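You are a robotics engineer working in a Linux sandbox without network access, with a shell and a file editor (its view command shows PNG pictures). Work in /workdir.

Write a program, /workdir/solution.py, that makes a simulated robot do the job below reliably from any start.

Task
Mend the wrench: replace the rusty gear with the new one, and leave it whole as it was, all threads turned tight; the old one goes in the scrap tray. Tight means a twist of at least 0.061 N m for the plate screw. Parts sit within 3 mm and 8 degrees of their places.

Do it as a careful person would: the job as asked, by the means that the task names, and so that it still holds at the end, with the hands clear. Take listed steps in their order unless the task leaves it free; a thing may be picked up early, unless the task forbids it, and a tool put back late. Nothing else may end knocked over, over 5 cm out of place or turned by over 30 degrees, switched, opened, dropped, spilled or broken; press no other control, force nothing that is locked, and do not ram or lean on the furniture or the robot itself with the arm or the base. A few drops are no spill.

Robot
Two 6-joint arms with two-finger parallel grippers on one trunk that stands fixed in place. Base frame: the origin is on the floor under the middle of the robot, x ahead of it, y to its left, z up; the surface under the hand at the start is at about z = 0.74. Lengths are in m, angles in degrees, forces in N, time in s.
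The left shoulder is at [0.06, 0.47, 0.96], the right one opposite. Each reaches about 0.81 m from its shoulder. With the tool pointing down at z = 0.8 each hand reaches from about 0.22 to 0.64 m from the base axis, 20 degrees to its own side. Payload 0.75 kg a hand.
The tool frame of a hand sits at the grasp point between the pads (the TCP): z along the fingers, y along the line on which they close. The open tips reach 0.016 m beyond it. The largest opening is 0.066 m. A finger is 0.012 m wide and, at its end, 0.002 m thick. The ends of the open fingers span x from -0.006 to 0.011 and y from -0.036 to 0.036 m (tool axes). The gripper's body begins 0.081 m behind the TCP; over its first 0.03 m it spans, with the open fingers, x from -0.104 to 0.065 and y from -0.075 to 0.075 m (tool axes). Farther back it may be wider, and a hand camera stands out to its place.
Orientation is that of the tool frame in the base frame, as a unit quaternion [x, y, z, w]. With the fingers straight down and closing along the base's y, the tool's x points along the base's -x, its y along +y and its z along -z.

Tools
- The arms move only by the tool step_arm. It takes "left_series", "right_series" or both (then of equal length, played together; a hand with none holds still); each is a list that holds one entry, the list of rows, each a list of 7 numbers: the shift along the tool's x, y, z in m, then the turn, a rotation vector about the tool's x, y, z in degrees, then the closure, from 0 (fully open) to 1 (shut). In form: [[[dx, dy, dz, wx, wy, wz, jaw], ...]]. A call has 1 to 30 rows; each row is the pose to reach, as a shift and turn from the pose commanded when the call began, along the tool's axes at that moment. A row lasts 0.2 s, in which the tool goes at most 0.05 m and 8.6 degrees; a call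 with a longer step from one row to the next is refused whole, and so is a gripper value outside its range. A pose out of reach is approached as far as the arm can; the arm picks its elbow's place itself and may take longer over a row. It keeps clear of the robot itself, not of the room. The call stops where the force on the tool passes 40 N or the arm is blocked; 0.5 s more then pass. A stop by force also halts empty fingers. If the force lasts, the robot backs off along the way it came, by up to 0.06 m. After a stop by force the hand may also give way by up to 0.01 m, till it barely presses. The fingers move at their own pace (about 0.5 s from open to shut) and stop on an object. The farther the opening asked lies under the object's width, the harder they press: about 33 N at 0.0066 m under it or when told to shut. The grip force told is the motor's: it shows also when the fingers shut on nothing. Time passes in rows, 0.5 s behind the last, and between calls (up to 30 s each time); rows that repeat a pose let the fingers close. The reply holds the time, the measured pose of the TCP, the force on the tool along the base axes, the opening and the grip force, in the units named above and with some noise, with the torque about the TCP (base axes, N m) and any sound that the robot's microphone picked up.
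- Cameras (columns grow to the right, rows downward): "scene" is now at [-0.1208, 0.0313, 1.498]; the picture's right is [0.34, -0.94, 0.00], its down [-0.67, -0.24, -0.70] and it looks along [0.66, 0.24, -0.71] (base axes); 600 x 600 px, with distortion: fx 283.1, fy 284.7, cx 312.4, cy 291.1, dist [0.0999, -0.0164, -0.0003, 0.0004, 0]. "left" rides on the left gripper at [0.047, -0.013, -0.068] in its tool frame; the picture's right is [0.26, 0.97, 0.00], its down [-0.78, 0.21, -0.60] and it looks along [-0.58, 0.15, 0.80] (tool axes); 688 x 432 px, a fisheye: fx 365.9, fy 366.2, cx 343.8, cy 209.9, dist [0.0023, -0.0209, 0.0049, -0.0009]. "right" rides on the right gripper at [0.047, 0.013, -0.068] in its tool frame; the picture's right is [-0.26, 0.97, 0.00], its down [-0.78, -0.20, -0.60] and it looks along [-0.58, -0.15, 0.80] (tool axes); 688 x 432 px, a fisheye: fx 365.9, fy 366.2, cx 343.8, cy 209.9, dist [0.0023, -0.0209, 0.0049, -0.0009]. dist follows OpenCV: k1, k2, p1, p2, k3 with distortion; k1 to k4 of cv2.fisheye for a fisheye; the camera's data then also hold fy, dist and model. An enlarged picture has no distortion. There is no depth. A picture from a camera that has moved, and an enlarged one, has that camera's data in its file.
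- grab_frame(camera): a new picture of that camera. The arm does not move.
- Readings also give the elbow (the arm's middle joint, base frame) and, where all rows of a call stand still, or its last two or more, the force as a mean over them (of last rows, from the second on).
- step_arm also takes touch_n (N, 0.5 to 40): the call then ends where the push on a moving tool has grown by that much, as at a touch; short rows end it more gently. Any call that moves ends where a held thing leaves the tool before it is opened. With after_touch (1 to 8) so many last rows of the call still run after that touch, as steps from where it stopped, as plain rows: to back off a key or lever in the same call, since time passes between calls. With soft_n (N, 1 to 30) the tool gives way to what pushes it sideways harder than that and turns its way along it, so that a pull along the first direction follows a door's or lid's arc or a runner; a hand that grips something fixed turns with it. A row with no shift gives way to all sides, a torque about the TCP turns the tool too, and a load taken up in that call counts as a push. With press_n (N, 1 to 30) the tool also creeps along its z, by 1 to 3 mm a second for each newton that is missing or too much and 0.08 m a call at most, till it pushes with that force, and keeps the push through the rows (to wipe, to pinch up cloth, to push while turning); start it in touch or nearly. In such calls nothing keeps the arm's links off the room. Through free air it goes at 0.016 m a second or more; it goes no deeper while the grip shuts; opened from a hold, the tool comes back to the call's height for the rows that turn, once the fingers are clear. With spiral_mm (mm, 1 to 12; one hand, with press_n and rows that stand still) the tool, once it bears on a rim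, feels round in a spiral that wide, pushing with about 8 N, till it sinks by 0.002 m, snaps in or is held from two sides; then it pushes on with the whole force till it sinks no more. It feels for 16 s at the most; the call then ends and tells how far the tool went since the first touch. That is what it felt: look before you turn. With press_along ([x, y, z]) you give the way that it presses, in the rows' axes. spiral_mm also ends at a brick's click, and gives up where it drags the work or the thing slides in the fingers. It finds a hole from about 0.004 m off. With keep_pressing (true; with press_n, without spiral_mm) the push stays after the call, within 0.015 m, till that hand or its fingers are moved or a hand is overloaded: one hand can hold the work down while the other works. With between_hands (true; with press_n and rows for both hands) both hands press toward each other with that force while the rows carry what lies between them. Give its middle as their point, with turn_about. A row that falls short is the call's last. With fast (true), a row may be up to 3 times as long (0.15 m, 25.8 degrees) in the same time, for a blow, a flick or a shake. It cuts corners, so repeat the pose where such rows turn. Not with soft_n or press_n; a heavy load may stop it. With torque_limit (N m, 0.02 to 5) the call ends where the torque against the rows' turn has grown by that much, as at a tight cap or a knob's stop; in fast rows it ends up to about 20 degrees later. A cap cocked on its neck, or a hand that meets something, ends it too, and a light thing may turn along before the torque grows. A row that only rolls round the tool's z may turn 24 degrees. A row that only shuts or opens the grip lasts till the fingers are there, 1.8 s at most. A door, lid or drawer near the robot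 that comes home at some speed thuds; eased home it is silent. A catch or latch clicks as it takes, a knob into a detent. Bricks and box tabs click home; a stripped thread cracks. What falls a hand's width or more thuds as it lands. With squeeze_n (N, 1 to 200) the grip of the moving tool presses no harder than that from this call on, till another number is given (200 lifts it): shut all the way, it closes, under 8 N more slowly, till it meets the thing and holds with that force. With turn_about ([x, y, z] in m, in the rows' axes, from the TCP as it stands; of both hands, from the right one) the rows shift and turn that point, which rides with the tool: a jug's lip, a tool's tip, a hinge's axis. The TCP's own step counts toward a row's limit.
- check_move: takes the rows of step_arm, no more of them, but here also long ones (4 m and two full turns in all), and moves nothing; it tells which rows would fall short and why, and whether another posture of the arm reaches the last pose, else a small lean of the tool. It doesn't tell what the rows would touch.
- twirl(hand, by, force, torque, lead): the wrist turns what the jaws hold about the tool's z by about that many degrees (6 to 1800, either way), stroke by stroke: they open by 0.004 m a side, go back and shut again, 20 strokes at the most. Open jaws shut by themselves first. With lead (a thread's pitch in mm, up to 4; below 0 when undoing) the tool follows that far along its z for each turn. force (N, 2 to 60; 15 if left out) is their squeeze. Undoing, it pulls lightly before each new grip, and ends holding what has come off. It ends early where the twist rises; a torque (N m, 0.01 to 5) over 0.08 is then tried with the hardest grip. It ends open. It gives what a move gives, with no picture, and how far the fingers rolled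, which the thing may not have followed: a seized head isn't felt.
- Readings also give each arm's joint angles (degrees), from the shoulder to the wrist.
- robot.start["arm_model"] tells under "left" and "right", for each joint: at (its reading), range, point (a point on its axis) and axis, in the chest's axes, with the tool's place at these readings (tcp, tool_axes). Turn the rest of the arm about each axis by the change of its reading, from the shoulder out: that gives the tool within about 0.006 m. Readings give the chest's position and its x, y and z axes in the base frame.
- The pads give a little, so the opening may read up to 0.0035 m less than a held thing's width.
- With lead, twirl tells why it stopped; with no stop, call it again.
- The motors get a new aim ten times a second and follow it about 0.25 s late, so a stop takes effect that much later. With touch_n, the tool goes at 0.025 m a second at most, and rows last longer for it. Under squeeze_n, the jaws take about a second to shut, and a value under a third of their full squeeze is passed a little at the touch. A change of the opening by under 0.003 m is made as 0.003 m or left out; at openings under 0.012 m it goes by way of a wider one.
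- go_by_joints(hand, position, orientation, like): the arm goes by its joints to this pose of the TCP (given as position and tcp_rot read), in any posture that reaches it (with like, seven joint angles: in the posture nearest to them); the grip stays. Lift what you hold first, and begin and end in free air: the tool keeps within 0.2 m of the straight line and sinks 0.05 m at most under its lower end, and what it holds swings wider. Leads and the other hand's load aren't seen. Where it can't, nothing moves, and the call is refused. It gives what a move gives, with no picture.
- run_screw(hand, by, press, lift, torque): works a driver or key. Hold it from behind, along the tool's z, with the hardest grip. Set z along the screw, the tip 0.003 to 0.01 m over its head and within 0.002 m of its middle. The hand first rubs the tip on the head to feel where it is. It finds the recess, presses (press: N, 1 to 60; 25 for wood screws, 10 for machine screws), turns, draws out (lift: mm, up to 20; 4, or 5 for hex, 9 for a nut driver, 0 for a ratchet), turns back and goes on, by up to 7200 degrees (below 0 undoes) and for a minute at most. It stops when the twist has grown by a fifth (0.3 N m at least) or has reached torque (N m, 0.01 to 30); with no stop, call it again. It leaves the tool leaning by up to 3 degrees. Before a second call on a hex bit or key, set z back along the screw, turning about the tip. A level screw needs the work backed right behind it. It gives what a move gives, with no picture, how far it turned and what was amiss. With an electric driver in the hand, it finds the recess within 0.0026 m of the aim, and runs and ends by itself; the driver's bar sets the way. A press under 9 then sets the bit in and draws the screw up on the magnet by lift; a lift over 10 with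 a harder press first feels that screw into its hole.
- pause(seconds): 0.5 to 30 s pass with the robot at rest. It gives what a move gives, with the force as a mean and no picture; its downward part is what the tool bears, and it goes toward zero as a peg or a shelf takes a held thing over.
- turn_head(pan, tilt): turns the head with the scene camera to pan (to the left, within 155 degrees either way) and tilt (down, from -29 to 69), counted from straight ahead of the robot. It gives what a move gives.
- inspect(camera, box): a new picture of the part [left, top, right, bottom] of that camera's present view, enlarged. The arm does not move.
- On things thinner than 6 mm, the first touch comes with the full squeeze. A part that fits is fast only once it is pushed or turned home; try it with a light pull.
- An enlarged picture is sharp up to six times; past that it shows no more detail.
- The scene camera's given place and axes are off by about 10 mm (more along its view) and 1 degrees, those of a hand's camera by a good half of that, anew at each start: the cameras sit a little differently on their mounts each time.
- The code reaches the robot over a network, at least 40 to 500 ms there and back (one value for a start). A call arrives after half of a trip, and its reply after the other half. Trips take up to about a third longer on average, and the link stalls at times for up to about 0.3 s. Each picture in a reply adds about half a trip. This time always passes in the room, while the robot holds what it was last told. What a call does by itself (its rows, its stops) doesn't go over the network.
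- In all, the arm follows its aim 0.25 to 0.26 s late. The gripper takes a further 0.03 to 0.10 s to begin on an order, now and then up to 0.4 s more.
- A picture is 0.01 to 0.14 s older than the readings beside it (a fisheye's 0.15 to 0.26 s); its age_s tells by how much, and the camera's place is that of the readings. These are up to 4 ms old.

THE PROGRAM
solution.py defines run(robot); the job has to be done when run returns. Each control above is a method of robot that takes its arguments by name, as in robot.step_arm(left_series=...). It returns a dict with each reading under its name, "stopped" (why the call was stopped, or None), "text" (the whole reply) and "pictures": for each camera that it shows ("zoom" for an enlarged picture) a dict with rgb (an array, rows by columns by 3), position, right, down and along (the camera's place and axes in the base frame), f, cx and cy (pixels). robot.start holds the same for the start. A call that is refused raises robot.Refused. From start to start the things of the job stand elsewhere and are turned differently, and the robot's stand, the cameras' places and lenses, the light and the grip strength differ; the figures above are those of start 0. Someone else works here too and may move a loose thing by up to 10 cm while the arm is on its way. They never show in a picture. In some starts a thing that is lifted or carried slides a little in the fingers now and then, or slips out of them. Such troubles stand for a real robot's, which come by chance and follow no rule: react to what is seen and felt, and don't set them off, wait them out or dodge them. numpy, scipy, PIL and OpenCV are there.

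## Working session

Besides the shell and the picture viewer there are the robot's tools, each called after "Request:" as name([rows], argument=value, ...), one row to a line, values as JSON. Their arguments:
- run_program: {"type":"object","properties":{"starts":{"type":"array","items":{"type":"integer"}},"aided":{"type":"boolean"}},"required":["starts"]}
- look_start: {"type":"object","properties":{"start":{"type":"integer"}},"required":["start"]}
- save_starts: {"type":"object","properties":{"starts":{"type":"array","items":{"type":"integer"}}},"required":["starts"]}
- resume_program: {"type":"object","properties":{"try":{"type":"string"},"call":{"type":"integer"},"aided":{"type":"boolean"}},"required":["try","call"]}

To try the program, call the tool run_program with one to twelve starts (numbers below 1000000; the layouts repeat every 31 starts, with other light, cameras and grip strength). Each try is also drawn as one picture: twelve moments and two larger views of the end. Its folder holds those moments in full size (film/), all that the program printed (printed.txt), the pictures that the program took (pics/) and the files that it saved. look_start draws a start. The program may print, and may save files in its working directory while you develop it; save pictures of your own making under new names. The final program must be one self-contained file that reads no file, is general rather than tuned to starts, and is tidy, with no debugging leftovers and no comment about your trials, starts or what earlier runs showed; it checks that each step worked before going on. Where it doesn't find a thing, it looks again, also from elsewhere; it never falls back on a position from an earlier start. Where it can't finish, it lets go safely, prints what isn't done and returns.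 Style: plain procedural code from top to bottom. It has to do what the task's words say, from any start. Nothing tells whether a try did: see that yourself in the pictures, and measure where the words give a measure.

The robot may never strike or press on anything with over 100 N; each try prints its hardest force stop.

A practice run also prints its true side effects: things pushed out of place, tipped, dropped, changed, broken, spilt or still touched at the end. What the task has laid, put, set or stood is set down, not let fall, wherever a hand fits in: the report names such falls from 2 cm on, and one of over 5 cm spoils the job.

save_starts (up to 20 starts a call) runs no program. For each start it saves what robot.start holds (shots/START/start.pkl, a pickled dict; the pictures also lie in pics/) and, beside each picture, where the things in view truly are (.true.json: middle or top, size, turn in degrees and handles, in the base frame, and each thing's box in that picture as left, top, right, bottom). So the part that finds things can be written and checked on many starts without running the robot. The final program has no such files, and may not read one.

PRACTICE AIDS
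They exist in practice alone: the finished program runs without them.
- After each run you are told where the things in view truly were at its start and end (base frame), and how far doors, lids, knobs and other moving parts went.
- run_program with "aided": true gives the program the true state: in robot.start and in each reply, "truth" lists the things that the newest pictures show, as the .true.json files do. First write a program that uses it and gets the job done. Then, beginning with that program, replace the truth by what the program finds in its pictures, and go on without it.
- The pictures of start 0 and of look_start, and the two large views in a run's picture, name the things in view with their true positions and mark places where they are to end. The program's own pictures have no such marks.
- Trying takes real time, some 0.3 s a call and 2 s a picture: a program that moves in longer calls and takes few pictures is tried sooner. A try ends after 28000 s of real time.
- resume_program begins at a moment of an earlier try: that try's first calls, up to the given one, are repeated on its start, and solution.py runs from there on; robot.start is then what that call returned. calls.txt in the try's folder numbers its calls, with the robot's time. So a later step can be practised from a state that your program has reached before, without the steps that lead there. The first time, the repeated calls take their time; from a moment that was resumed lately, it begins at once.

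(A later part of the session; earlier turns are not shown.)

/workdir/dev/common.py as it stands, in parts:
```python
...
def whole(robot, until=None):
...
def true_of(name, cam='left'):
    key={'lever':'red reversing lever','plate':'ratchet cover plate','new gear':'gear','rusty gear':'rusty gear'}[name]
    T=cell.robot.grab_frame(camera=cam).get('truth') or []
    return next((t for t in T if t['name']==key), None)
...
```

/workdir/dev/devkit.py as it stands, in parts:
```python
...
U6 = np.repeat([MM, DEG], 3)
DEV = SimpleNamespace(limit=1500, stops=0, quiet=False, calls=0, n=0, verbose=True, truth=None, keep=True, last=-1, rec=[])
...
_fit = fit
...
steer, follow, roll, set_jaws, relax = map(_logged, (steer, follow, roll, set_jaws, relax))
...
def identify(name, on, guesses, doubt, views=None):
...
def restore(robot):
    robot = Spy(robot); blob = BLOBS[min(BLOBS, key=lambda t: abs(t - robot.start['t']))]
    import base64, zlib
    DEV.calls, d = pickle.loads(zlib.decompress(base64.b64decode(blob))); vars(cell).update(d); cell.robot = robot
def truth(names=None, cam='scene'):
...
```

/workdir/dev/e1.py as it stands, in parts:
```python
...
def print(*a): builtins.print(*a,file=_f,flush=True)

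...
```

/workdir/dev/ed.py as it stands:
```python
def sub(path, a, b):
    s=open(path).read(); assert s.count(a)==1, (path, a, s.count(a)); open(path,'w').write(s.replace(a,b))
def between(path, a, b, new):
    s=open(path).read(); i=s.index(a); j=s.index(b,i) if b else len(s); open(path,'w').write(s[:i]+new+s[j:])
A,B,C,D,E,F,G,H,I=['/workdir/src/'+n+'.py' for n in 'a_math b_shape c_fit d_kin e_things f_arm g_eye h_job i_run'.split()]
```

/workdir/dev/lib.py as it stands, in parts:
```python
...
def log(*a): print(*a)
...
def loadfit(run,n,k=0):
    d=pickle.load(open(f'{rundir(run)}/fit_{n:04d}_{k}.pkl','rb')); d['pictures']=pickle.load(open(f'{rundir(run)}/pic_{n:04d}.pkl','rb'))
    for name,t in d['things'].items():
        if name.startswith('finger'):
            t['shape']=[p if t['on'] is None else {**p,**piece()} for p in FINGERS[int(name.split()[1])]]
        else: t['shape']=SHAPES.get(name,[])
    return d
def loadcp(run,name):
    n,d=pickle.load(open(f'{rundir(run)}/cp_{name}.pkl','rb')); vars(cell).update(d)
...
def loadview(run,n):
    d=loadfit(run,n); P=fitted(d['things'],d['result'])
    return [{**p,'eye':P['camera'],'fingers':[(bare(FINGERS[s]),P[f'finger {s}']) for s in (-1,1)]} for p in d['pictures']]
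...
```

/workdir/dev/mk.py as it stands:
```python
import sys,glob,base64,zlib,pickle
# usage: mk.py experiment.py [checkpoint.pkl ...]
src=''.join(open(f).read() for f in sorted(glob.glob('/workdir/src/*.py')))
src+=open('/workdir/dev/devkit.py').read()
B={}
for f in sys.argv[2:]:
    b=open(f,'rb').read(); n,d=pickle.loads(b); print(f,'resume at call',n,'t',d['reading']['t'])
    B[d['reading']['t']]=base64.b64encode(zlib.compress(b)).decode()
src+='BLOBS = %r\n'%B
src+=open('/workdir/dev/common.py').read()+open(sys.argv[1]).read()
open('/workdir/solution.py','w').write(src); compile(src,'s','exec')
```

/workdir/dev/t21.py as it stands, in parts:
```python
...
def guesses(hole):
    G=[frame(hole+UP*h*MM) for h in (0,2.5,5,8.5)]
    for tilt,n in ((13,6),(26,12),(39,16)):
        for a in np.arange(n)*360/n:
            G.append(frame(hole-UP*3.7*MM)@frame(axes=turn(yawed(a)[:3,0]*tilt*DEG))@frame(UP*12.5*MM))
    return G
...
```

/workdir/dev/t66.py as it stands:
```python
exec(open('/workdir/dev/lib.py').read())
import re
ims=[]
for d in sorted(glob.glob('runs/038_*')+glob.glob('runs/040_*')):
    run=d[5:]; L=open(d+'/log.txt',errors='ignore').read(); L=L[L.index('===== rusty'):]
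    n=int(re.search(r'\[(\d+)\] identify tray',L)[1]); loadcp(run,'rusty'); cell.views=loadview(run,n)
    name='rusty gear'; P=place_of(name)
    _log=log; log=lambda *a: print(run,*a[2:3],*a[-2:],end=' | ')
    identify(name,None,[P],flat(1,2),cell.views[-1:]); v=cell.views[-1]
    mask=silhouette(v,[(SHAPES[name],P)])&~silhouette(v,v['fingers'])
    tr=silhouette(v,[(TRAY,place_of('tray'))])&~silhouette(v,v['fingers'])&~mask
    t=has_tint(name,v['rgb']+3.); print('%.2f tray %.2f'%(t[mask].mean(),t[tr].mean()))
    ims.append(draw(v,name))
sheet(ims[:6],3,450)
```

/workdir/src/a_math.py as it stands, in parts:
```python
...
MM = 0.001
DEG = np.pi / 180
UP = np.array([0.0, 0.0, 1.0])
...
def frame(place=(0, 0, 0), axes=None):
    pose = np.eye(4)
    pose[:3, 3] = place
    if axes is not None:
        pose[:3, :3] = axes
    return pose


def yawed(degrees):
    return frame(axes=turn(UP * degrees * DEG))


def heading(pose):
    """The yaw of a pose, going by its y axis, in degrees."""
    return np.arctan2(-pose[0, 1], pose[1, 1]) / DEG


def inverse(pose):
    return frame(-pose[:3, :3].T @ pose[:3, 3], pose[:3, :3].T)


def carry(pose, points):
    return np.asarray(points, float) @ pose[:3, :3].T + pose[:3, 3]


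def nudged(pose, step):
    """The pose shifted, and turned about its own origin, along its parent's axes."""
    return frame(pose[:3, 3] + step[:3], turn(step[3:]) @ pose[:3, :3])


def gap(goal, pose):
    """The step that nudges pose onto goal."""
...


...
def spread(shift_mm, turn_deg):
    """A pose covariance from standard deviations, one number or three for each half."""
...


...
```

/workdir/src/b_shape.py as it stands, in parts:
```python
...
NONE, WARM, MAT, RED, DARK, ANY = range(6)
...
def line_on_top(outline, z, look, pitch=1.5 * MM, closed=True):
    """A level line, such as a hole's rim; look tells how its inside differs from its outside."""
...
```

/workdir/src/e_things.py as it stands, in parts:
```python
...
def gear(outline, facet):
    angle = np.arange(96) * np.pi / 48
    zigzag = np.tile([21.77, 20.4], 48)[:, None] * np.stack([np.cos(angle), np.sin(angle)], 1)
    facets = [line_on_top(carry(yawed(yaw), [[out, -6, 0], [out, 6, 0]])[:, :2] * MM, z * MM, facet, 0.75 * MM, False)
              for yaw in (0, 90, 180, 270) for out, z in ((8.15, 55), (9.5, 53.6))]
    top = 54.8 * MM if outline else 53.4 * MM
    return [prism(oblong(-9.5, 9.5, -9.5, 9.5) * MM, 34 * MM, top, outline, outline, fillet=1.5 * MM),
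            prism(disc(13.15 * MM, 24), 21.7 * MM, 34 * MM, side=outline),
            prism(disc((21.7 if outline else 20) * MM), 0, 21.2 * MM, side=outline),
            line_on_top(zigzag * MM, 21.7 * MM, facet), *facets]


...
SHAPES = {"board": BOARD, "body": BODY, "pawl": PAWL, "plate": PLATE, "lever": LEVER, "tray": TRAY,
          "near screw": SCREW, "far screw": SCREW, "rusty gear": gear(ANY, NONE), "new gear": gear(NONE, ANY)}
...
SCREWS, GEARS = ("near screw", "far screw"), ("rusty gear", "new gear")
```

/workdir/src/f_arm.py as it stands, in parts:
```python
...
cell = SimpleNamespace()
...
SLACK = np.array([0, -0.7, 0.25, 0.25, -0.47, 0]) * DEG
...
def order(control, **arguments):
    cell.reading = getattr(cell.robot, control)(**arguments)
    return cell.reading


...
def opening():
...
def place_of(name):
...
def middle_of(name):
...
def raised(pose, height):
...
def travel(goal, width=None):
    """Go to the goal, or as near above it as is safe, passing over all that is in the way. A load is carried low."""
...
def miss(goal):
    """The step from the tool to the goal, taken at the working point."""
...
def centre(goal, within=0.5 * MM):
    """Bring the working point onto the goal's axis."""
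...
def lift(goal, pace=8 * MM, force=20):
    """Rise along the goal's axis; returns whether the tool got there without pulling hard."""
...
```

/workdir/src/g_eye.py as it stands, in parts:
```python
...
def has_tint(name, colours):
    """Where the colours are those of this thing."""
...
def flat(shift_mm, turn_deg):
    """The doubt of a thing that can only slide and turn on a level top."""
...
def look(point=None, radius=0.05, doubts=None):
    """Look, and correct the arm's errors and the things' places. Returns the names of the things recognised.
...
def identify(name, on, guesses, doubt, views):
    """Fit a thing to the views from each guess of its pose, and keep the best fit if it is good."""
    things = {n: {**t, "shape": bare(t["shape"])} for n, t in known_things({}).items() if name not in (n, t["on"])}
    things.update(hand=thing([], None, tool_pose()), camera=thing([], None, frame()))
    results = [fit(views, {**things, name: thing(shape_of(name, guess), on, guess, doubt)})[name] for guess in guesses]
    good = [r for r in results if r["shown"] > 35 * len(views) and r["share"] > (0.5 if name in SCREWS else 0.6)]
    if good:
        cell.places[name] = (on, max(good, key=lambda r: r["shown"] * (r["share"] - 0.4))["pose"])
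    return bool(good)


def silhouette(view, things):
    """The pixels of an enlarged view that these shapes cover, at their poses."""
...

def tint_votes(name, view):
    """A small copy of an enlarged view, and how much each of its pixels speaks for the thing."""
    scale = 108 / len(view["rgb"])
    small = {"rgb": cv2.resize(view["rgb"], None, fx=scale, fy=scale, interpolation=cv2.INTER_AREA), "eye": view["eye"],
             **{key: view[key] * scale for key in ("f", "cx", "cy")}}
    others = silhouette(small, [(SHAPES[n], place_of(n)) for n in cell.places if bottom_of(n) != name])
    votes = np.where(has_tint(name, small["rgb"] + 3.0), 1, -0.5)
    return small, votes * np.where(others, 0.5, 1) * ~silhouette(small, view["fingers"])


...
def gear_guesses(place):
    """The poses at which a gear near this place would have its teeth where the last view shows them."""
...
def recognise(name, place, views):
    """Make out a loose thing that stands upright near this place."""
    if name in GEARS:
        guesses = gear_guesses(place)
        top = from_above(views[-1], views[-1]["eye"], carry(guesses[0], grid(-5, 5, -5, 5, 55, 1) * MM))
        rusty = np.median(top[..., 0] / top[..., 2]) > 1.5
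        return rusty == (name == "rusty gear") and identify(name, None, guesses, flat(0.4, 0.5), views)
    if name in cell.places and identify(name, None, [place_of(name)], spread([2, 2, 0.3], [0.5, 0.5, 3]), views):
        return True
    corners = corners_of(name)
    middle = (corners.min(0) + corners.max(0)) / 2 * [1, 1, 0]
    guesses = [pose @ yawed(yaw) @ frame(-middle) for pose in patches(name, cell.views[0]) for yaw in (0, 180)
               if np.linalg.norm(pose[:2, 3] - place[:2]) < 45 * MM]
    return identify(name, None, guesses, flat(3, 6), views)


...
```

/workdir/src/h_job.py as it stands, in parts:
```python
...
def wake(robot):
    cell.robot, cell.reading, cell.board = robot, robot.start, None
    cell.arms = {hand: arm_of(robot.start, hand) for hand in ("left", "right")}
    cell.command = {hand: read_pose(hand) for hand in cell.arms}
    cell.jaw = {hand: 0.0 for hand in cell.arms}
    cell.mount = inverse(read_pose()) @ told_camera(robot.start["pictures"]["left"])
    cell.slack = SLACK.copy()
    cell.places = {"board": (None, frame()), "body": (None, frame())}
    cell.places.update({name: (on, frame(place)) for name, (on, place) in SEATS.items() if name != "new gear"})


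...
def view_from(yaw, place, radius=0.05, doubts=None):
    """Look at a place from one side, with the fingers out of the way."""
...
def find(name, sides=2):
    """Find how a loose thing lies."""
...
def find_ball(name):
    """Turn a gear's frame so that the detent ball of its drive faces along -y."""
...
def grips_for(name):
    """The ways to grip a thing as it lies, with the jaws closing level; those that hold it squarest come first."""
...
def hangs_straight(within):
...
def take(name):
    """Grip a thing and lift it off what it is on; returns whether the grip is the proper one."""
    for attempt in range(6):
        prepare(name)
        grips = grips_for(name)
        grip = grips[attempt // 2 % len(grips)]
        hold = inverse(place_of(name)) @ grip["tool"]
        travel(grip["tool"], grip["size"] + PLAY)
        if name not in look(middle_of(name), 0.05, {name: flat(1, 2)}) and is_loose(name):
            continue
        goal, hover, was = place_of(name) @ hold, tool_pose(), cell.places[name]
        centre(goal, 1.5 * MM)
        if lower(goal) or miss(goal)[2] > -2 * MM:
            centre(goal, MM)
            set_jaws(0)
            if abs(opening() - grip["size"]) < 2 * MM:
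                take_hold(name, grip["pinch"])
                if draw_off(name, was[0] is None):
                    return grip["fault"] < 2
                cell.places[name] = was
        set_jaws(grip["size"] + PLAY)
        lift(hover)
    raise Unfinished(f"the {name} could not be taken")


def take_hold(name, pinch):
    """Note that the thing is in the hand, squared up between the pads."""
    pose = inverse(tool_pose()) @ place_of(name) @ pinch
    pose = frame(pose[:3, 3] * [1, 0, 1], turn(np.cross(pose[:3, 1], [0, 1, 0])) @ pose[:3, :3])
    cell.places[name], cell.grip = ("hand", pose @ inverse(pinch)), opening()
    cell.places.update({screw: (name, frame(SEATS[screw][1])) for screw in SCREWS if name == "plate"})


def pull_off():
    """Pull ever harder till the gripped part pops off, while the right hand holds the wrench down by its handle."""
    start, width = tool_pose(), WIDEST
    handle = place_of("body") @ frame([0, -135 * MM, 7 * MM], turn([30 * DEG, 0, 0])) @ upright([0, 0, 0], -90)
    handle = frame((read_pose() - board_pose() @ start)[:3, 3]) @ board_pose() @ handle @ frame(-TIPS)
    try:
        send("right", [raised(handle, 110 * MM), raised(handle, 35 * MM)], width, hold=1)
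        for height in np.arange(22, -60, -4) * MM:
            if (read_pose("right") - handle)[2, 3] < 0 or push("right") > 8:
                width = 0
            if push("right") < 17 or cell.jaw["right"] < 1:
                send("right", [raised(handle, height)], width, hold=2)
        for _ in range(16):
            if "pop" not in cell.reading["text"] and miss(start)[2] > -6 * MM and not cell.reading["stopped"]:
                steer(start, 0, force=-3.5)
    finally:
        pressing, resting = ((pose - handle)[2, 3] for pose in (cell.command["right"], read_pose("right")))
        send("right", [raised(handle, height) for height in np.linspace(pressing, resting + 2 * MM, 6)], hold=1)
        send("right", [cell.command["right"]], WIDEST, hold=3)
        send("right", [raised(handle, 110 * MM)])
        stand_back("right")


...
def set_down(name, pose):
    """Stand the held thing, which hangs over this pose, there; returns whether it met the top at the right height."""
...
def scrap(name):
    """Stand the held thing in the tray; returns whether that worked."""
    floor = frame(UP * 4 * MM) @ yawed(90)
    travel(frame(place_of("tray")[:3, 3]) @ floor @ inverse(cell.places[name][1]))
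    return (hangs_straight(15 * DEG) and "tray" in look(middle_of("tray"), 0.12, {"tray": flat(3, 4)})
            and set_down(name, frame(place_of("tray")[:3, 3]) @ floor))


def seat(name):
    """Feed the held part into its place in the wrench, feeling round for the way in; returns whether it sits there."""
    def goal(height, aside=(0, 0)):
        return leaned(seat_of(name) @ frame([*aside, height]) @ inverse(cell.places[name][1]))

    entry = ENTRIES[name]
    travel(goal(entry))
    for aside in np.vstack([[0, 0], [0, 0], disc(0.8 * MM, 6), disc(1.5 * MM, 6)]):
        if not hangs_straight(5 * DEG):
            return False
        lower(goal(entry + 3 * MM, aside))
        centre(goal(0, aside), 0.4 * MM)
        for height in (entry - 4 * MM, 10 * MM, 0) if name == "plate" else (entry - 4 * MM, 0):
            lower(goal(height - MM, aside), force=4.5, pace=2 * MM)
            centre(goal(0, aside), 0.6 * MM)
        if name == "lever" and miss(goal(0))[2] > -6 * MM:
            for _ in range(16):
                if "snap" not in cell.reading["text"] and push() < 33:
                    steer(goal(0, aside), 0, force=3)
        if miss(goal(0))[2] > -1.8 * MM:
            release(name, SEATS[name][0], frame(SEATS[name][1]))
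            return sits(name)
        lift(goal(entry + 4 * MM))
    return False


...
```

View /workdir/pics/m.png

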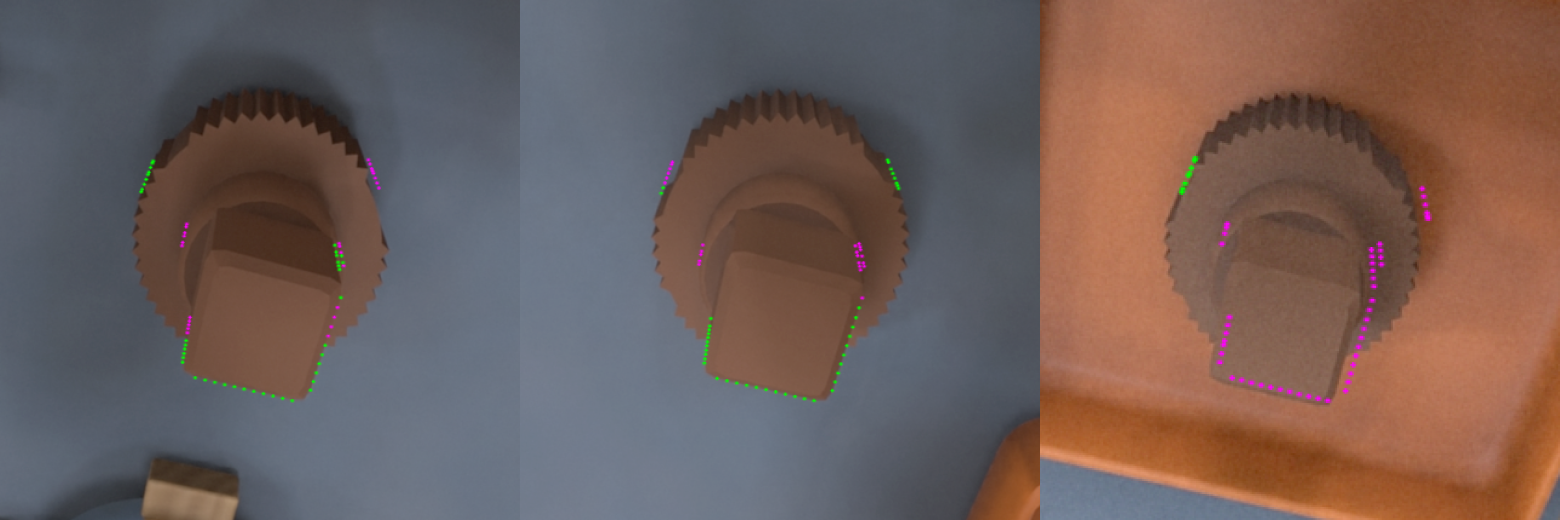

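```bash
cd /workdir && python3 - <<'EOF'
import sys; sys.path.insert(0,'/workdir/dev')
from ed import *
sub(E,"line_on_top(zigzag * MM, 21.7 * MM, facet), *facets]","line_on_top(zigzag * MM, 21.7 * MM, ANY), *facets]")
EOF
python3 dev/t66.py | sed -E 's/.*(True|False).*\] //; s/ \|.*//' | tr '\n' ' '; echo
cat > dev/t68.py <<'EOF'
exec(open('/workdir/dev/lib.py').read())
import re
out=[];_l=log
for d in sorted(glob.glob('runs/038_*')+glob.glob('runs/040_*')):
    run=d[5:]
    for l in open(d+'/log.txt',errors='ignore'):
        m=re.match(r'\[(\d+)\] +rusty gear on (\w+)',l)
        if m:
            f=loadfit(run,int(m[1])); r=_fit(f['pictures'],f['things'])['rusty gear']; o=f['result']['rusty gear']
            g=gap(r['pose'],o['pose'])/U6
            out.append('%s%d>%d(%.1f,%.1f)'%(m[2][0],100*o['share'],100*r['share'],np.linalg.norm(g[:3]),np.linalg.norm(g[3:])))
print(*out)
run='036_start39'; L=open('runs/'+run+'/log.txt',errors='ignore').read().split('\n')
loadcp('032_start39','plate')
fits=[int(m[1]) for m in (re.match(r'\[(\d+)\] fit',l) for l in L) if m]
for l in L:
    m=re.match(r'\[(\d+)\] identify (new gear|rusty gear) (True) (\d+) guesses.*\[([^\]]*)\] (\d+)%/(\d+)',l)
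    if m:
        n=int(m[1]); k=4 if int(m[4])>20 else 2
        if k==2 and m[2]=='new gear': continue
        views=[loadview(run,i)[-1] for i in [f for f in fits if f<=n][-k:]]
        for g in GEARS: cell.places.pop(g,None)
        print(n,m[6],m[7],end=' -> '); identify(m[2],None,[nudged(frame(),np.array(m[5].split(),float)*U6)],spread(.5,1),views)
EOF
python3 dev/t68.py | sed -E 's/ +/ /g'
```

```text
78%/134 77%/133 71%/147 78%/133 75%/137 76%/141 74%/139 70%/144 74%/135 75%/138 75%/132 70%/147 76%/138 78%/133 76%/135 69%/148 74%/135 76%/134 
b83>84(0.0,0.2) h90>75(0.7,0.7) b74>64(0.1,0.1) h83>69(0.2,0.2) b80>76(0.1,0.0) h85>75(0.5,0.3) b81>80(0.0,0.1) h84>67(0.7,0.7) b81>76(0.1,0.2) h84>67(0.3,0.3) b78>80(0.0,0.4) h75>76(0.8,1.2) b79>76(0.1,0.2) h77>68(0.3,0.3) b75>70(0.0,0.2) h85>71(0.1,0.4) b76>73(0.1,0.3) h86>74(0.3,0.6) b72>69(0.1,0.3) h79>71(0.7,0.6) b70>75(0.0,0.2) h78>76(0.2,0.3) h74>73(0.2,0.3) N83>81(0.0,0.3) N77>78(0.1,0.2) h91>73(0.1,0.2) h88>76(0.1,0.3) N76>73(0.0,0.0) h94>71(0.1,0.2) h90>79(0.1,0.3) N85>79(0.1,0.1) h92>76(0.1,0.3) h85>77(0.2,0.4) N79>77(0.0,0.2) h94>79(0.1,0.1) h89>79(0.1,0.3) N67>77(0.1,0.2) h72>71(0.2,0.3) b77>77(0.1,0.1) b75>75(0.1,0.6) h79>73(0.3,1.0) b82>78(0.1,0.2) h87>71(0.5,0.5) b82>70(0.1,0.1) h83>65(0.3,0.2) b80>78(0.1,0.2) h89>71(0.4,0.4) b71>74(0.1,0.8) h84>72(0.3,0.8) b78>69(0.0,0.2) h83>66(0.7,0.6) b74>73(0.0,0.1) h87>72(1.0,1.1)
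402 79 144 -> identify rusty gear True 1 guesses 0.1s [0] [118.] [60.8 99.94 -0.22 -0.05 0.01 0.29] 79%/298
463 96 304 -> identify rusty gear True 1 guesses 0.1s [0] [172.] [ 23.89 69.61 28.19 -51.61 102.24 35.01] 96%/304
514 72 144 -> identify rusty gear True 1 guesses 0.1s [0] [111.] [52.91 94.04 -0.17 0.08 0.02 47.16] 78%/288
543 90 40 -> identify rusty gear False 1 guesses 0.0s [0] [11.] [-2.1 2.17 5.83 -4.98 0.12 45.17] 51%/97
607 79 313 -> identify rusty gear True 1 guesses 0.1s [0] [234.] [127.16 27.84 0.05 -0.02 -0.05 45.1 ] 79%/591
719 79 349 -> identify rusty gear True 1 guesses 0.1s [0] [235.] [ 14.88 22.88 27.84 0.08 0.02 -88.98] 76%/638
771 78 149 -> identify rusty gear True 1 guesses 0.1s [0] [109.] [61.94 99.4 -0.26 -0.06 0.03 0.79] 75%/304
1067 90 233 -> identify new gear True 1 guesses 0.1s [0] [119.] [ 41.62 78.86 28.15 -36.92 106.2 25.16] 90%/233
1291 90 307 -> identify new gear True 1 guesses 0.1s [0] [154.] [ 171.33 100.9 28.22 66.08 -107. -73.05] 90%/307
```

```bash
cd /workdir && cat > dev/e8.py <<'EOF'
import sys,re; sys.path.insert(0,'/workdir/dev')
from ed import *
sub(G,'''    good = [r for r in results if r["shown"] > 35 * len(views) and r["share"] > (0.5 if name in SCREWS else 0.6)]
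''','''    good = [r for r in results if r["shown"] > 35 * len(views) and r["share"] > (0.5 if name in SCREWS else 0.6)
            and (name not in GEARS or any(tint_share(name, r["pose"], view) > 0.3 for view in views))]
''')
sub(G,'''def tint_votes(name, view):''','''def tint_share(name, pose, view):
    """How much of what a thing at this pose covers in an enlarged view has its tint."""
    covered = silhouette(view, [(SHAPES[name], pose)]) & ~silhouette(view, view["fingers"])
    return np.sum(has_tint(name, view["rgb"] + 3.0) & covered) / max(covered.sum(), 1)


def tint_votes(name, view):''')
between(G,'''        guesses = gear_guesses(place)
''','''    if name in cell.places and identify''','''        return identify(name, None, gear_guesses(place), flat(0.4, 0.5), views)
''')
sub(F,'''    cell.reading = getattr(cell.robot, control)(**arguments)
''','''    cell.reading = getattr(cell.robot, control)(**arguments)
    cell.heard.update(sound for sound in ("pop", "snap") if sound in cell.reading["text"])
''')
sub(H,'''    cell.slack = SLACK.copy()
''','''    cell.slack, cell.heard = SLACK.copy(), set()
''')
sub(H,'''            centre(goal, MM)
            set_jaws(0)
''','''            centre(goal, MM)
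            lift(raised(goal, -2 * MM), pace=3 * MM)
            set_jaws(0)
''')
sub(H,'''    cell.places[name], cell.grip = ("hand", pose @ inverse(pinch)), opening()
''','''    cell.places[name], cell.grip, cell.heard = ("hand", pose @ inverse(pinch)), opening(), set()
''')
sub(H,'''"pop" not in cell.reading["text"]''','''"pop" not in cell.heard''')
sub(H,'''"snap" not in cell.reading["text"]''','''"snap" not in cell.heard''')
sub(H,'''        if miss(goal(0))[2] > -1.8 * MM:
''','''        if "snap" in cell.heard if name == "lever" else miss(goal(0))[2] > -1.8 * MM:
''')
between(H,'''    floor = frame(UP * 4 * MM) @ yawed(90)''','''

def seat(name):''','''    def floor():
        return frame(carry(place_of("tray"), UP * 4 * MM)) @ yawed(90)

    travel(floor() @ inverse(cell.places[name][1]))
    if not hangs_straight(15 * DEG) or "tray" not in look(middle_of("tray"), 0.12, {"tray": flat(3, 4)}):
        return False
    return set_down(name, floor()) and name in view_from(0, middle_of(name), 0.06, {name: flat(1.5, 2)})
''')
EOF
python3 dev/e8.py && python3 dev/lint.py | grep -v shadows; sed -i 's/vars(cell).update(d); cell.robot = robot/cell.heard = set(); vars(cell).update(d); cell.robot = robot/' dev/devkit.py
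cat > dev/x29.py <<'EOF'
def run(robot):
    if not whole(robot,'survey'): return
    try:
        find('tray',1); find('new gear',1); find('new gear'); find_ball('new gear')
        t=true_of('new gear'); err=(heading(place_of('new gear'))-t['yaw']-90+180)%360-180
        travel(grips_for('lever')[0]['tool'],25*MM); seen=look(middle_of('lever'),.05,{'lever':flat(1,2)})
        print('calls',DEV.calls,'yaw error %.0f'%err,'lever' in seen)
    except Exception as e: print('FAILED',repr(e))
EOF
python3 dev/mk.py dev/x29.py
```

```text
unused ['run'] dups []
1712 lines
```

Request:
run_program(starts=[93,94,95,96,97,98,99,100,101,102,103,104], aided=true)

```text
start 93: the program ran to its end; ended at 94 s after 59 calls; force stops 0; side effects: none; picture: runs/041_start93/film.png
truly, at the start (base frame, m): gear middle [0.333, 0.223, 0.779], turned 147.0 degrees; ratchet cover plate middle [0.415, 0.07, 0.786], turned -90.0 degrees; plate screw middle [0.403, 0.038, 0.78], turned -90.0 degrees; plate screw middle [0.427, 0.038, 0.78], turned -90.0 degrees; red reversing lever middle [0.415, 0.05, 0.791], turned -90.0 degrees; rusty gear middle [0.415, 0.088, 0.785], turned -90.0 degrees; scrap tray top [0.49, 0.303, 0.756], turned -90.0 degrees; wrench body middle [0.415, -0.031, 0.766], turned -90.0 degrees; yellow t-handle hex key middle [0.47, -0.277, 0.811], turned -90.0 degrees; scrap tray middle [0.49, 0.303, 0.766], turned -90.0 degrees; blue work board middle [0.45, 0.018, 0.767], turned -90.0 degrees
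truly, at the end (base frame, m): gear middle [0.333, 0.223, 0.779], turned 147.0 degrees; ratchet cover plate middle [0.415, 0.07, 0.786], turned -90.0 degrees; plate screw middle [0.403, 0.038, 0.78], turned -90.0 degrees; plate screw middle [0.427, 0.038, 0.78], turned -90.0 degrees; red reversing lever middle [0.415, 0.05, 0.791], turned -90.0 degrees; rusty gear middle [0.415, 0.088, 0.785], turned -90.0 degrees; scrap tray top [0.49, 0.303, 0.756], turned -90.0 degrees; wrench body middle [0.415, -0.031, 0.766], turned -90.0 degrees; blue work board middle [0.45, 0.018, 0.767], turned -90.0 degrees; scrap tray middle [0.49, 0.303, 0.766], turned -90.0 degrees; yellow t-handle hex key middle [0.47, -0.277, 0.811], turned -90.0 degrees; wrench leaflet middle [0.773, 0.077, 0.873], turned -82.0 degrees
calls 59 yaw error -0 True

start 94: the program ran to its end; ended at 92 s after 68 calls; force stops 0; side effects: none; picture: runs/041_start94/film.png
truly, at the start (base frame, m): gear middle [0.458, 0.058, 0.779], turned 154.0 degrees; ratchet cover plate middle [0.365, 0.07, 0.786], turned -90.0 degrees; plate screw middle [0.353, 0.038, 0.78], turned -90.0 degrees; plate screw middle [0.377, 0.038, 0.78], turned -90.0 degrees; red reversing lever middle [0.365, 0.05, 0.791], turned -90.0 degrees; rusty gear middle [0.365, 0.088, 0.785], turned -90.0 degrees; scrap tray top [0.44, 0.303, 0.756], turned -90.0 degrees; wrench body middle [0.365, -0.031, 0.766], turned -90.0 degrees; blue work board middle [0.4, 0.018, 0.767], turned -90.0 degrees; yellow t-handle hex key middle [0.42, -0.277, 0.811], turned -90.0 degrees; scrap tray middle [0.44, 0.303, 0.766], turned -90.0 degrees
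truly, at the end (base frame, m): gear middle [0.458, 0.058, 0.779], turned 154.0 degrees; ratchet cover plate middle [0.365, 0.07, 0.786], turned -90.0 degrees; plate screw middle [0.353, 0.038, 0.78], turned -90.0 degrees; plate screw middle [0.377, 0.038, 0.78], turned -90.0 degrees; red reversing lever middle [0.365, 0.05, 0.791], turned -90.0 degrees; rusty gear middle [0.365, 0.088, 0.785], turned -90.0 degrees; scrap tray top [0.44, 0.303, 0.756], turned -90.0 degrees; wrench body middle [0.365, -0.031, 0.766], turned -90.0 degrees; blue work board middle [0.4, 0.018, 0.767], turned -90.0 degrees; yellow t-handle hex key middle [0.42, -0.277, 0.811], turned -90.0 degrees; scrap tray middle [0.44, 0.303, 0.766], turned -90.0 degrees; wrench leaflet middle [0.74, 0.138, 0.873], turned -96.0 degrees
calls 68 yaw error 0 True

start 95: the program ran to its end; ended at 85 s after 59 calls; force stops 0; side effects: none; picture: runs/041_start95/film.png
truly, at the start (base frame, m): gear middle [0.368, 0.084, 0.779], turned 55.0 degrees; ratchet cover plate middle [0.465, 0.07, 0.786], turned -90.0 degrees; plate screw middle [0.453, 0.038, 0.78], turned -90.0 degrees; plate screw middle [0.477, 0.038, 0.78], turned -90.0 degrees; red reversing lever middle [0.465, 0.05, 0.791], turned -90.0 degrees; rusty gear middle [0.465, 0.088, 0.785], turned -90.0 degrees; scrap tray top [0.54, 0.303, 0.756], turned -90.0 degrees; wrench body middle [0.465, -0.031, 0.766], turned -90.0 degrees; blue work board middle [0.5, 0.018, 0.767], turned -90.0 degrees; yellow t-handle hex key middle [0.52, -0.277, 0.811], turned -90.0 degrees; scrap tray middle [0.54, 0.303, 0.766], turned -90.0 degrees
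truly, at the end (base frame, m): gear middle [0.368, 0.084, 0.779], turned 55.0 degrees; ratchet cover plate middle [0.465, 0.07, 0.786], turned -90.0 degrees; plate screw middle [0.453, 0.038, 0.78], turned -90.0 degrees; plate screw middle [0.477, 0.038, 0.78], turned -90.0 degrees; red reversing lever middle [0.465, 0.05, 0.791], turned -90.0 degrees; rusty gear middle [0.465, 0.088, 0.785], turned -90.0 degrees; scrap tray top [0.54, 0.303, 0.756], turned -90.0 degrees; wrench body middle [0.465, -0.031, 0.766], turned -90.0 degrees; blue work board middle [0.5, 0.018, 0.767], turned -90.0 degrees; scrap tray middle [0.54, 0.303, 0.766], turned -90.0 degrees; yellow t-handle hex key middle [0.52, -0.277, 0.811], turned -90.0 degrees; wrench leaflet middle [0.808, 0.097, 0.873], turned -79.0 degrees
calls 59 yaw error 0 True

start 96: the program ran to its end; ended at 73 s after 59 calls; force stops 0; side effects: none; picture: runs/041_start96/film.png
truly, at the start (base frame, m): gear middle [0.324, 0.042, 0.779], turned 132.0 degrees; ratchet cover plate middle [0.415, 0.07, 0.786], turned -90.0 degrees; plate screw middle [0.403, 0.038, 0.78], turned -90.0 degrees; plate screw middle [0.427, 0.038, 0.78], turned -90.0 degrees; red reversing lever middle [0.415, 0.05, 0.791], turned -90.0 degrees; rusty gear middle [0.415, 0.088, 0.785], turned -90.0 degrees; scrap tray top [0.49, 0.303, 0.756], turned -90.0 degrees; scrap tray middle [0.49, 0.303, 0.766], turned -90.0 degrees; wrench body middle [0.415, -0.031, 0.766], turned -90.0 degrees; yellow t-handle hex key middle [0.47, -0.277, 0.811], turned -90.0 degrees; blue work board middle [0.45, 0.018, 0.767], turned -90.0 degrees
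truly, at the end (base frame, m): gear middle [0.324, 0.042, 0.779], turned 132.0 degrees; ratchet cover plate middle [0.415, 0.07, 0.786], turned -90.0 degrees; plate screw middle [0.403, 0.038, 0.78], turned -90.0 degrees; plate screw middle [0.427, 0.038, 0.78], turned -90.0 degrees; red reversing lever middle [0.415, 0.05, 0.791], turned -90.0 degrees; rusty gear middle [0.415, 0.088, 0.785], turned -90.0 degrees; scrap tray top [0.49, 0.303, 0.756], turned -90.0 degrees; wrench body middle [0.415, -0.031, 0.766], turned -90.0 degrees; blue work board middle [0.45, 0.018, 0.767], turned -90.0 degrees; scrap tray middle [0.49, 0.303, 0.766], turned -90.0 degrees; yellow t-handle hex key middle [0.47, -0.277, 0.811], turned -90.0 degrees; wrench leaflet middle [0.747, -0.021, 0.873], turned -84.0 degrees
calls 59 yaw error 0 True

start 97: the program ran to its end; ended at 74 s after 53 calls; force stops 0; side effects: none; picture: runs/041_start97/film.png
truly, at the start (base frame, m): gear middle [0.552, 0.105, 0.779], turned -72.0 degrees; ratchet cover plate middle [0.465, 0.07, 0.786], turned -90.0 degrees; plate screw middle [0.453, 0.038, 0.78], turned -90.0 degrees; plate screw middle [0.477, 0.038, 0.78], turned -90.0 degrees; red reversing lever middle [0.465, 0.05, 0.791], turned -90.0 degrees; rusty gear middle [0.465, 0.088, 0.785], turned -90.0 degrees; scrap tray top [0.54, 0.303, 0.756], turned -90.0 degrees; scrap tray middle [0.54, 0.303, 0.766], turned -90.0 degrees; wrench body middle [0.465, -0.031, 0.766], turned -90.0 degrees; yellow t-handle hex key middle [0.52, -0.277, 0.811], turned -90.0 degrees; blue work board middle [0.5, 0.018, 0.767], turned -90.0 degrees
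truly, at the end (base frame, m): gear middle [0.552, 0.105, 0.779], turned -72.0 degrees; ratchet cover plate middle [0.465, 0.07, 0.786], turned -90.0 degrees; plate screw middle [0.453, 0.038, 0.78], turned -90.0 degrees; plate screw middle [0.477, 0.038, 0.78], turned -90.0 degrees; red reversing lever middle [0.465, 0.05, 0.791], turned -90.0 degrees; rusty gear middle [0.465, 0.088, 0.785], turned -90.0 degrees; scrap tray top [0.54, 0.303, 0.756], turned -90.0 degrees; wrench body middle [0.465, -0.031, 0.766], turned -90.0 degrees; blue work board middle [0.5, 0.018, 0.767], turned -90.0 degrees; scrap tray middle [0.54, 0.303, 0.766], turned -90.0 degrees; wrench leaflet middle [0.779, 0.105, 0.873], turned -90.0 degrees; yellow t-handle hex key middle [0.52, -0.277, 0.811], turned -90.0 degrees
calls 53 yaw error 0 True

start 98: the program ran to its end; ended at 69 s after 53 calls; force stops 0; side effects: none; picture: runs/041_start98/film.png
truly, at the start (base frame, m): gear middle [0.388, 0.222, 0.779], turned -143.0 degrees; ratchet cover plate middle [0.415, 0.07, 0.786], turned -90.0 degrees; plate screw middle [0.403, 0.038, 0.78], turned -90.0 degrees; plate screw middle [0.427, 0.038, 0.78], turned -90.0 degrees; red reversing lever middle [0.415, 0.05, 0.791], turned -90.0 degrees; rusty gear middle [0.415, 0.088, 0.785], turned -90.0 degrees; scrap tray top [0.49, 0.303, 0.756], turned -90.0 degrees; wrench body middle [0.415, -0.031, 0.766], turned -90.0 degrees; blue work board middle [0.45, 0.018, 0.767], turned -90.0 degrees; yellow t-handle hex key middle [0.47, -0.277, 0.811], turned -90.0 degrees; scrap tray middle [0.49, 0.303, 0.766], turned -90.0 degrees
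truly, at the end (base frame, m): gear middle [0.388, 0.222, 0.779], turned -143.0 degrees; ratchet cover plate middle [0.415, 0.07, 0.786], turned -90.0 degrees; plate screw middle [0.403, 0.038, 0.78], turned -90.0 degrees; plate screw middle [0.427, 0.038, 0.78], turned -90.0 degrees; red reversing lever middle [0.415, 0.05, 0.791], turned -90.0 degrees; rusty gear middle [0.415, 0.088, 0.785], turned -90.0 degrees; scrap tray top [0.49, 0.303, 0.756], turned -90.0 degrees; wrench body middle [0.415, -0.031, 0.766], turned -90.0 degrees; blue work board middle [0.45, 0.018, 0.767], turned -90.0 degrees; scrap tray middle [0.49, 0.303, 0.766], turned -90.0 degrees; yellow t-handle hex key middle [0.47, -0.277, 0.811], turned -90.0 degrees; wrench leaflet middle [0.771, 0.126, 0.873], turned -92.0 degrees
calls 53 yaw error -0 True

start 99: the program ran to its end; ended at 78 s after 56 calls; force stops 0; side effects: none; picture: runs/041_start99/film.png
truly, at the start (base frame, m): gear middle [0.543, 0.065, 0.779], turned -179.0 degrees; ratchet cover plate middle [0.465, 0.07, 0.786], turned -90.0 degrees; red reversing lever middle [0.465, 0.05, 0.791], turned -90.0 degrees; rusty gear middle [0.465, 0.088, 0.785], turned -90.0 degrees; scrap tray top [0.54, 0.303, 0.756], turned -90.0 degrees; wrench body middle [0.465, -0.031, 0.766], turned -90.0 degrees; yellow t-handle hex key middle [0.52, -0.277, 0.811], turned -90.0 degrees; blue work board middle [0.5, 0.018, 0.767], turned -90.0 degrees; scrap tray middle [0.54, 0.303, 0.766], turned -90.0 degrees
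truly, at the end (base frame, m): gear middle [0.543, 0.065, 0.779], turned -179.0 degrees; ratchet cover plate middle [0.465, 0.07, 0.786], turned -90.0 degrees; plate screw middle [0.453, 0.038, 0.78], turned -90.0 degrees; plate screw middle [0.477, 0.038, 0.78], turned -90.0 degrees; red reversing lever middle [0.465, 0.05, 0.791], turned -90.0 degrees; rusty gear middle [0.465, 0.088, 0.785], turned -90.0 degrees; scrap tray top [0.54, 0.303, 0.756], turned -90.0 degrees; wrench body middle [0.465, -0.031, 0.766], turned -90.0 degrees; blue work board middle [0.5, 0.018, 0.767], turned -90.0 degrees; scrap tray middle [0.54, 0.303, 0.766], turned -90.0 degrees; wrench leaflet middle [0.775, -0.034, 0.873], turned -91.0 degrees; yellow t-handle hex key middle [0.52, -0.277, 0.811], turned -90.0 degrees
calls 56 yaw error 0 True

start 100: the program ran to its end; ended at 92 s after 68 calls; force stops 0; side effects: none; picture: runs/041_start100/film.png
truly, at the start (base frame, m): gear middle [0.517, 0.173, 0.779], turned 28.0 degrees; ratchet cover plate middle [0.465, 0.07, 0.786], turned -90.0 degrees; red reversing lever middle [0.465, 0.05, 0.791], turned -90.0 degrees; rusty gear middle [0.465, 0.088, 0.785], turned -90.0 degrees; scrap tray top [0.54, 0.303, 0.756], turned -90.0 degrees; wrench body middle [0.465, -0.031, 0.766], turned -90.0 degrees; yellow t-handle hex key middle [0.52, -0.277, 0.811], turned -90.0 degrees; blue work board middle [0.5, 0.018, 0.767], turned -90.0 degrees; scrap tray middle [0.54, 0.303, 0.766], turned -90.0 degrees
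truly, at the end (base frame, m): gear middle [0.517, 0.173, 0.779], turned 28.0 degrees; ratchet cover plate middle [0.465, 0.07, 0.786], turned -90.0 degrees; plate screw middle [0.453, 0.038, 0.78], turned -90.0 degrees; plate screw middle [0.477, 0.038, 0.78], turned -90.0 degrees; red reversing lever middle [0.465, 0.05, 0.791], turned -90.0 degrees; rusty gear middle [0.465, 0.088, 0.785], turned -90.0 degrees; scrap tray top [0.54, 0.303, 0.756], turned -90.0 degrees; wrench body middle [0.465, -0.031, 0.766], turned -90.0 degrees; blue work board middle [0.5, 0.018, 0.767], turned -90.0 degrees; scrap tray middle [0.54, 0.303, 0.766], turned -90.0 degrees; yellow t-handle hex key middle [0.52, -0.277, 0.811], turned -90.0 degrees; wrench leaflet middle [0.817, 0.072, 0.873], turned -78.0 degrees
calls 68 yaw error 0 True

start 101: the program ran to its end; ended at 69 s after 61 calls; force stops 0; side effects: none; picture: runs/041_start101/film.png
truly, at the start (base frame, m): gear middle [0.277, 0.077, 0.779], turned -113.0 degrees; ratchet cover plate middle [0.365, 0.07, 0.786], turned -90.0 degrees; plate screw middle [0.353, 0.038, 0.78], turned -90.0 degrees; plate screw middle [0.377, 0.038, 0.78], turned -90.0 degrees; red reversing lever middle [0.365, 0.05, 0.791], turned -90.0 degrees; rusty gear middle [0.365, 0.088, 0.785], turned -90.0 degrees; scrap tray top [0.44, 0.303, 0.756], turned -90.0 degrees; wrench body middle [0.365, -0.031, 0.766], turned -90.0 degrees; blue work board middle [0.4, 0.018, 0.767], turned -90.0 degrees; yellow t-handle hex key middle [0.42, -0.277, 0.811], turned -90.0 degrees; scrap tray middle [0.44, 0.303, 0.766], turned -90.0 degrees; wrench leaflet middle [0.726, 0.123, 0.873], turned -83.0 degrees
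truly, at the end (base frame, m): gear middle [0.277, 0.077, 0.779], turned -113.0 degrees; ratchet cover plate middle [0.365, 0.07, 0.786], turned -90.0 degrees; plate screw middle [0.353, 0.038, 0.78], turned -90.0 degrees; plate screw middle [0.377, 0.038, 0.78], turned -90.0 degrees; red reversing lever middle [0.365, 0.05, 0.791], turned -90.0 degrees; rusty gear middle [0.365, 0.088, 0.785], turned -90.0 degrees; scrap tray top [0.44, 0.303, 0.756], turned -90.0 degrees; wrench body middle [0.365, -0.031, 0.766], turned -90.0 degrees; blue work board middle [0.4, 0.018, 0.767], turned -90.0 degrees; yellow t-handle hex key middle [0.42, -0.277, 0.811], turned -90.0 degrees; scrap tray middle [0.44, 0.303, 0.766], turned -90.0 degrees; wrench leaflet middle [0.726, 0.123, 0.873], turned -83.0 degrees
calls 61 yaw error 0 True

start 102: the program ran to its end; ended at 77 s after 61 calls; force stops 0; side effects: none; picture: runs/041_start102/film.png
truly, at the start (base frame, m): gear middle [0.327, 0.16, 0.779], turned -102.0 degrees; ratchet cover plate middle [0.415, 0.07, 0.786], turned -90.0 degrees; plate screw middle [0.403, 0.038, 0.78], turned -90.0 degrees; plate screw middle [0.427, 0.038, 0.78], turned -90.0 degrees; red reversing lever middle [0.415, 0.05, 0.791], turned -90.0 degrees; rusty gear middle [0.415, 0.088, 0.785], turned -90.0 degrees; scrap tray top [0.49, 0.303, 0.756], turned -90.0 degrees; wrench body middle [0.415, -0.031, 0.766], turned -90.0 degrees; yellow t-handle hex key middle [0.47, -0.277, 0.811], turned -90.0 degrees; blue work board middle [0.45, 0.018, 0.767], turned -90.0 degrees; scrap tray middle [0.49, 0.303, 0.766], turned -90.0 degrees
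truly, at the end (base frame, m): gear middle [0.327, 0.16, 0.779], turned -102.0 degrees; ratchet cover plate middle [0.415, 0.07, 0.786], turned -90.0 degrees; plate screw middle [0.403, 0.038, 0.78], turned -90.0 degrees; plate screw middle [0.427, 0.038, 0.78], turned -90.0 degrees; red reversing lever middle [0.415, 0.05, 0.791], turned -90.0 degrees; rusty gear middle [0.415, 0.088, 0.785], turned -90.0 degrees; scrap tray top [0.49, 0.303, 0.756], turned -90.0 degrees; wrench body middle [0.415, -0.031, 0.766], turned -90.0 degrees; blue work board middle [0.45, 0.018, 0.767], turned -90.0 degrees; scrap tray middle [0.49, 0.303, 0.766], turned -90.0 degrees; yellow t-handle hex key middle [0.47, -0.277, 0.811], turned -90.0 degrees; wrench leaflet middle [0.767, 0.056, 0.873], turned -81.0 degrees
calls 61 yaw error 0 True

start 103: the program ran to its end; ended at 90 s after 59 calls; force stops 0; side effects: none; picture: runs/041_start103/film.png
truly, at the start (base frame, m): gear middle [0.551, 0.071, 0.779], turned 65.0 degrees; ratchet cover plate middle [0.465, 0.07, 0.786], turned -90.0 degrees; red reversing lever middle [0.465, 0.05, 0.791], turned -90.0 degrees; rusty gear middle [0.465, 0.088, 0.785], turned -90.0 degrees; scrap tray top [0.54, 0.303, 0.756], turned -90.0 degrees; wrench body middle [0.465, -0.031, 0.766], turned -90.0 degrees; blue work board middle [0.5, 0.018, 0.767], turned -90.0 degrees; yellow t-handle hex key middle [0.52, -0.277, 0.811], turned -90.0 degrees; scrap tray middle [0.54, 0.303, 0.766], turned -90.0 degrees
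truly, at the end (base frame, m): gear middle [0.551, 0.071, 0.779], turned 65.0 degrees; ratchet cover plate middle [0.465, 0.07, 0.786], turned -90.0 degrees; plate screw middle [0.453, 0.038, 0.78], turned -90.0 degrees; plate screw middle [0.477, 0.038, 0.78], turned -90.0 degrees; red reversing lever middle [0.465, 0.05, 0.791], turned -90.0 degrees; rusty gear middle [0.465, 0.088, 0.785], turned -90.0 degrees; scrap tray top [0.54, 0.303, 0.756], turned -90.0 degrees; wrench body middle [0.465, -0.031, 0.766], turned -90.0 degrees; blue work board middle [0.5, 0.018, 0.767], turned -90.0 degrees; scrap tray middle [0.54, 0.303, 0.766], turned -90.0 degrees; yellow t-handle hex key middle [0.52, -0.277, 0.811], turned -90.0 degrees; wrench leaflet middle [0.815, 0.096, 0.873], turned -85.0 degrees
calls 59 yaw error -0 True

start 104: the program ran to its end; ended at 87 s after 67 calls; force stops 0; side effects: none; picture: runs/041_start104/film.png
truly, at the start (base frame, m): gear middle [0.329, 0.141, 0.779], turned -127.0 degrees; ratchet cover plate middle [0.415, 0.07, 0.786], turned -90.0 degrees; plate screw middle [0.403, 0.038, 0.78], turned -90.0 degrees; plate screw middle [0.427, 0.038, 0.78], turned -90.0 degrees; red reversing lever middle [0.415, 0.05, 0.791], turned -90.0 degrees; rusty gear middle [0.415, 0.088, 0.785], turned -90.0 degrees; scrap tray top [0.49, 0.303, 0.756], turned -90.0 degrees; wrench body middle [0.415, -0.031, 0.766], turned -90.0 degrees; blue work board middle [0.45, 0.018, 0.767], turned -90.0 degrees; yellow t-handle hex key middle [0.47, -0.277, 0.811], turned -90.0 degrees; scrap tray middle [0.49, 0.303, 0.766], turned -90.0 degrees; wrench leaflet middle [0.764, 0.039, 0.873], turned -84.0 degrees
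truly, at the end (base frame, m): gear middle [0.329, 0.141, 0.779], turned -127.0 degrees; ratchet cover plate middle [0.415, 0.07, 0.786], turned -90.0 degrees; plate screw middle [0.403, 0.038, 0.78], turned -90.0 degrees; plate screw middle [0.427, 0.038, 0.78], turned -90.0 degrees; red reversing lever middle [0.415, 0.05, 0.791], turned -90.0 degrees; rusty gear middle [0.415, 0.088, 0.785], turned -90.0 degrees; scrap tray top [0.49, 0.303, 0.756], turned -90.0 degrees; wrench body middle [0.415, -0.031, 0.766], turned -90.0 degrees; blue work board middle [0.45, 0.018, 0.767], turned -90.0 degrees; scrap tray middle [0.49, 0.303, 0.766], turned -90.0 degrees; yellow t-handle hex key middle [0.47, -0.277, 0.811], turned -90.0 degrees; wrench leaflet middle [0.764, 0.039, 0.873], turned -84.0 degrees
calls 67 yaw error -0 True
```

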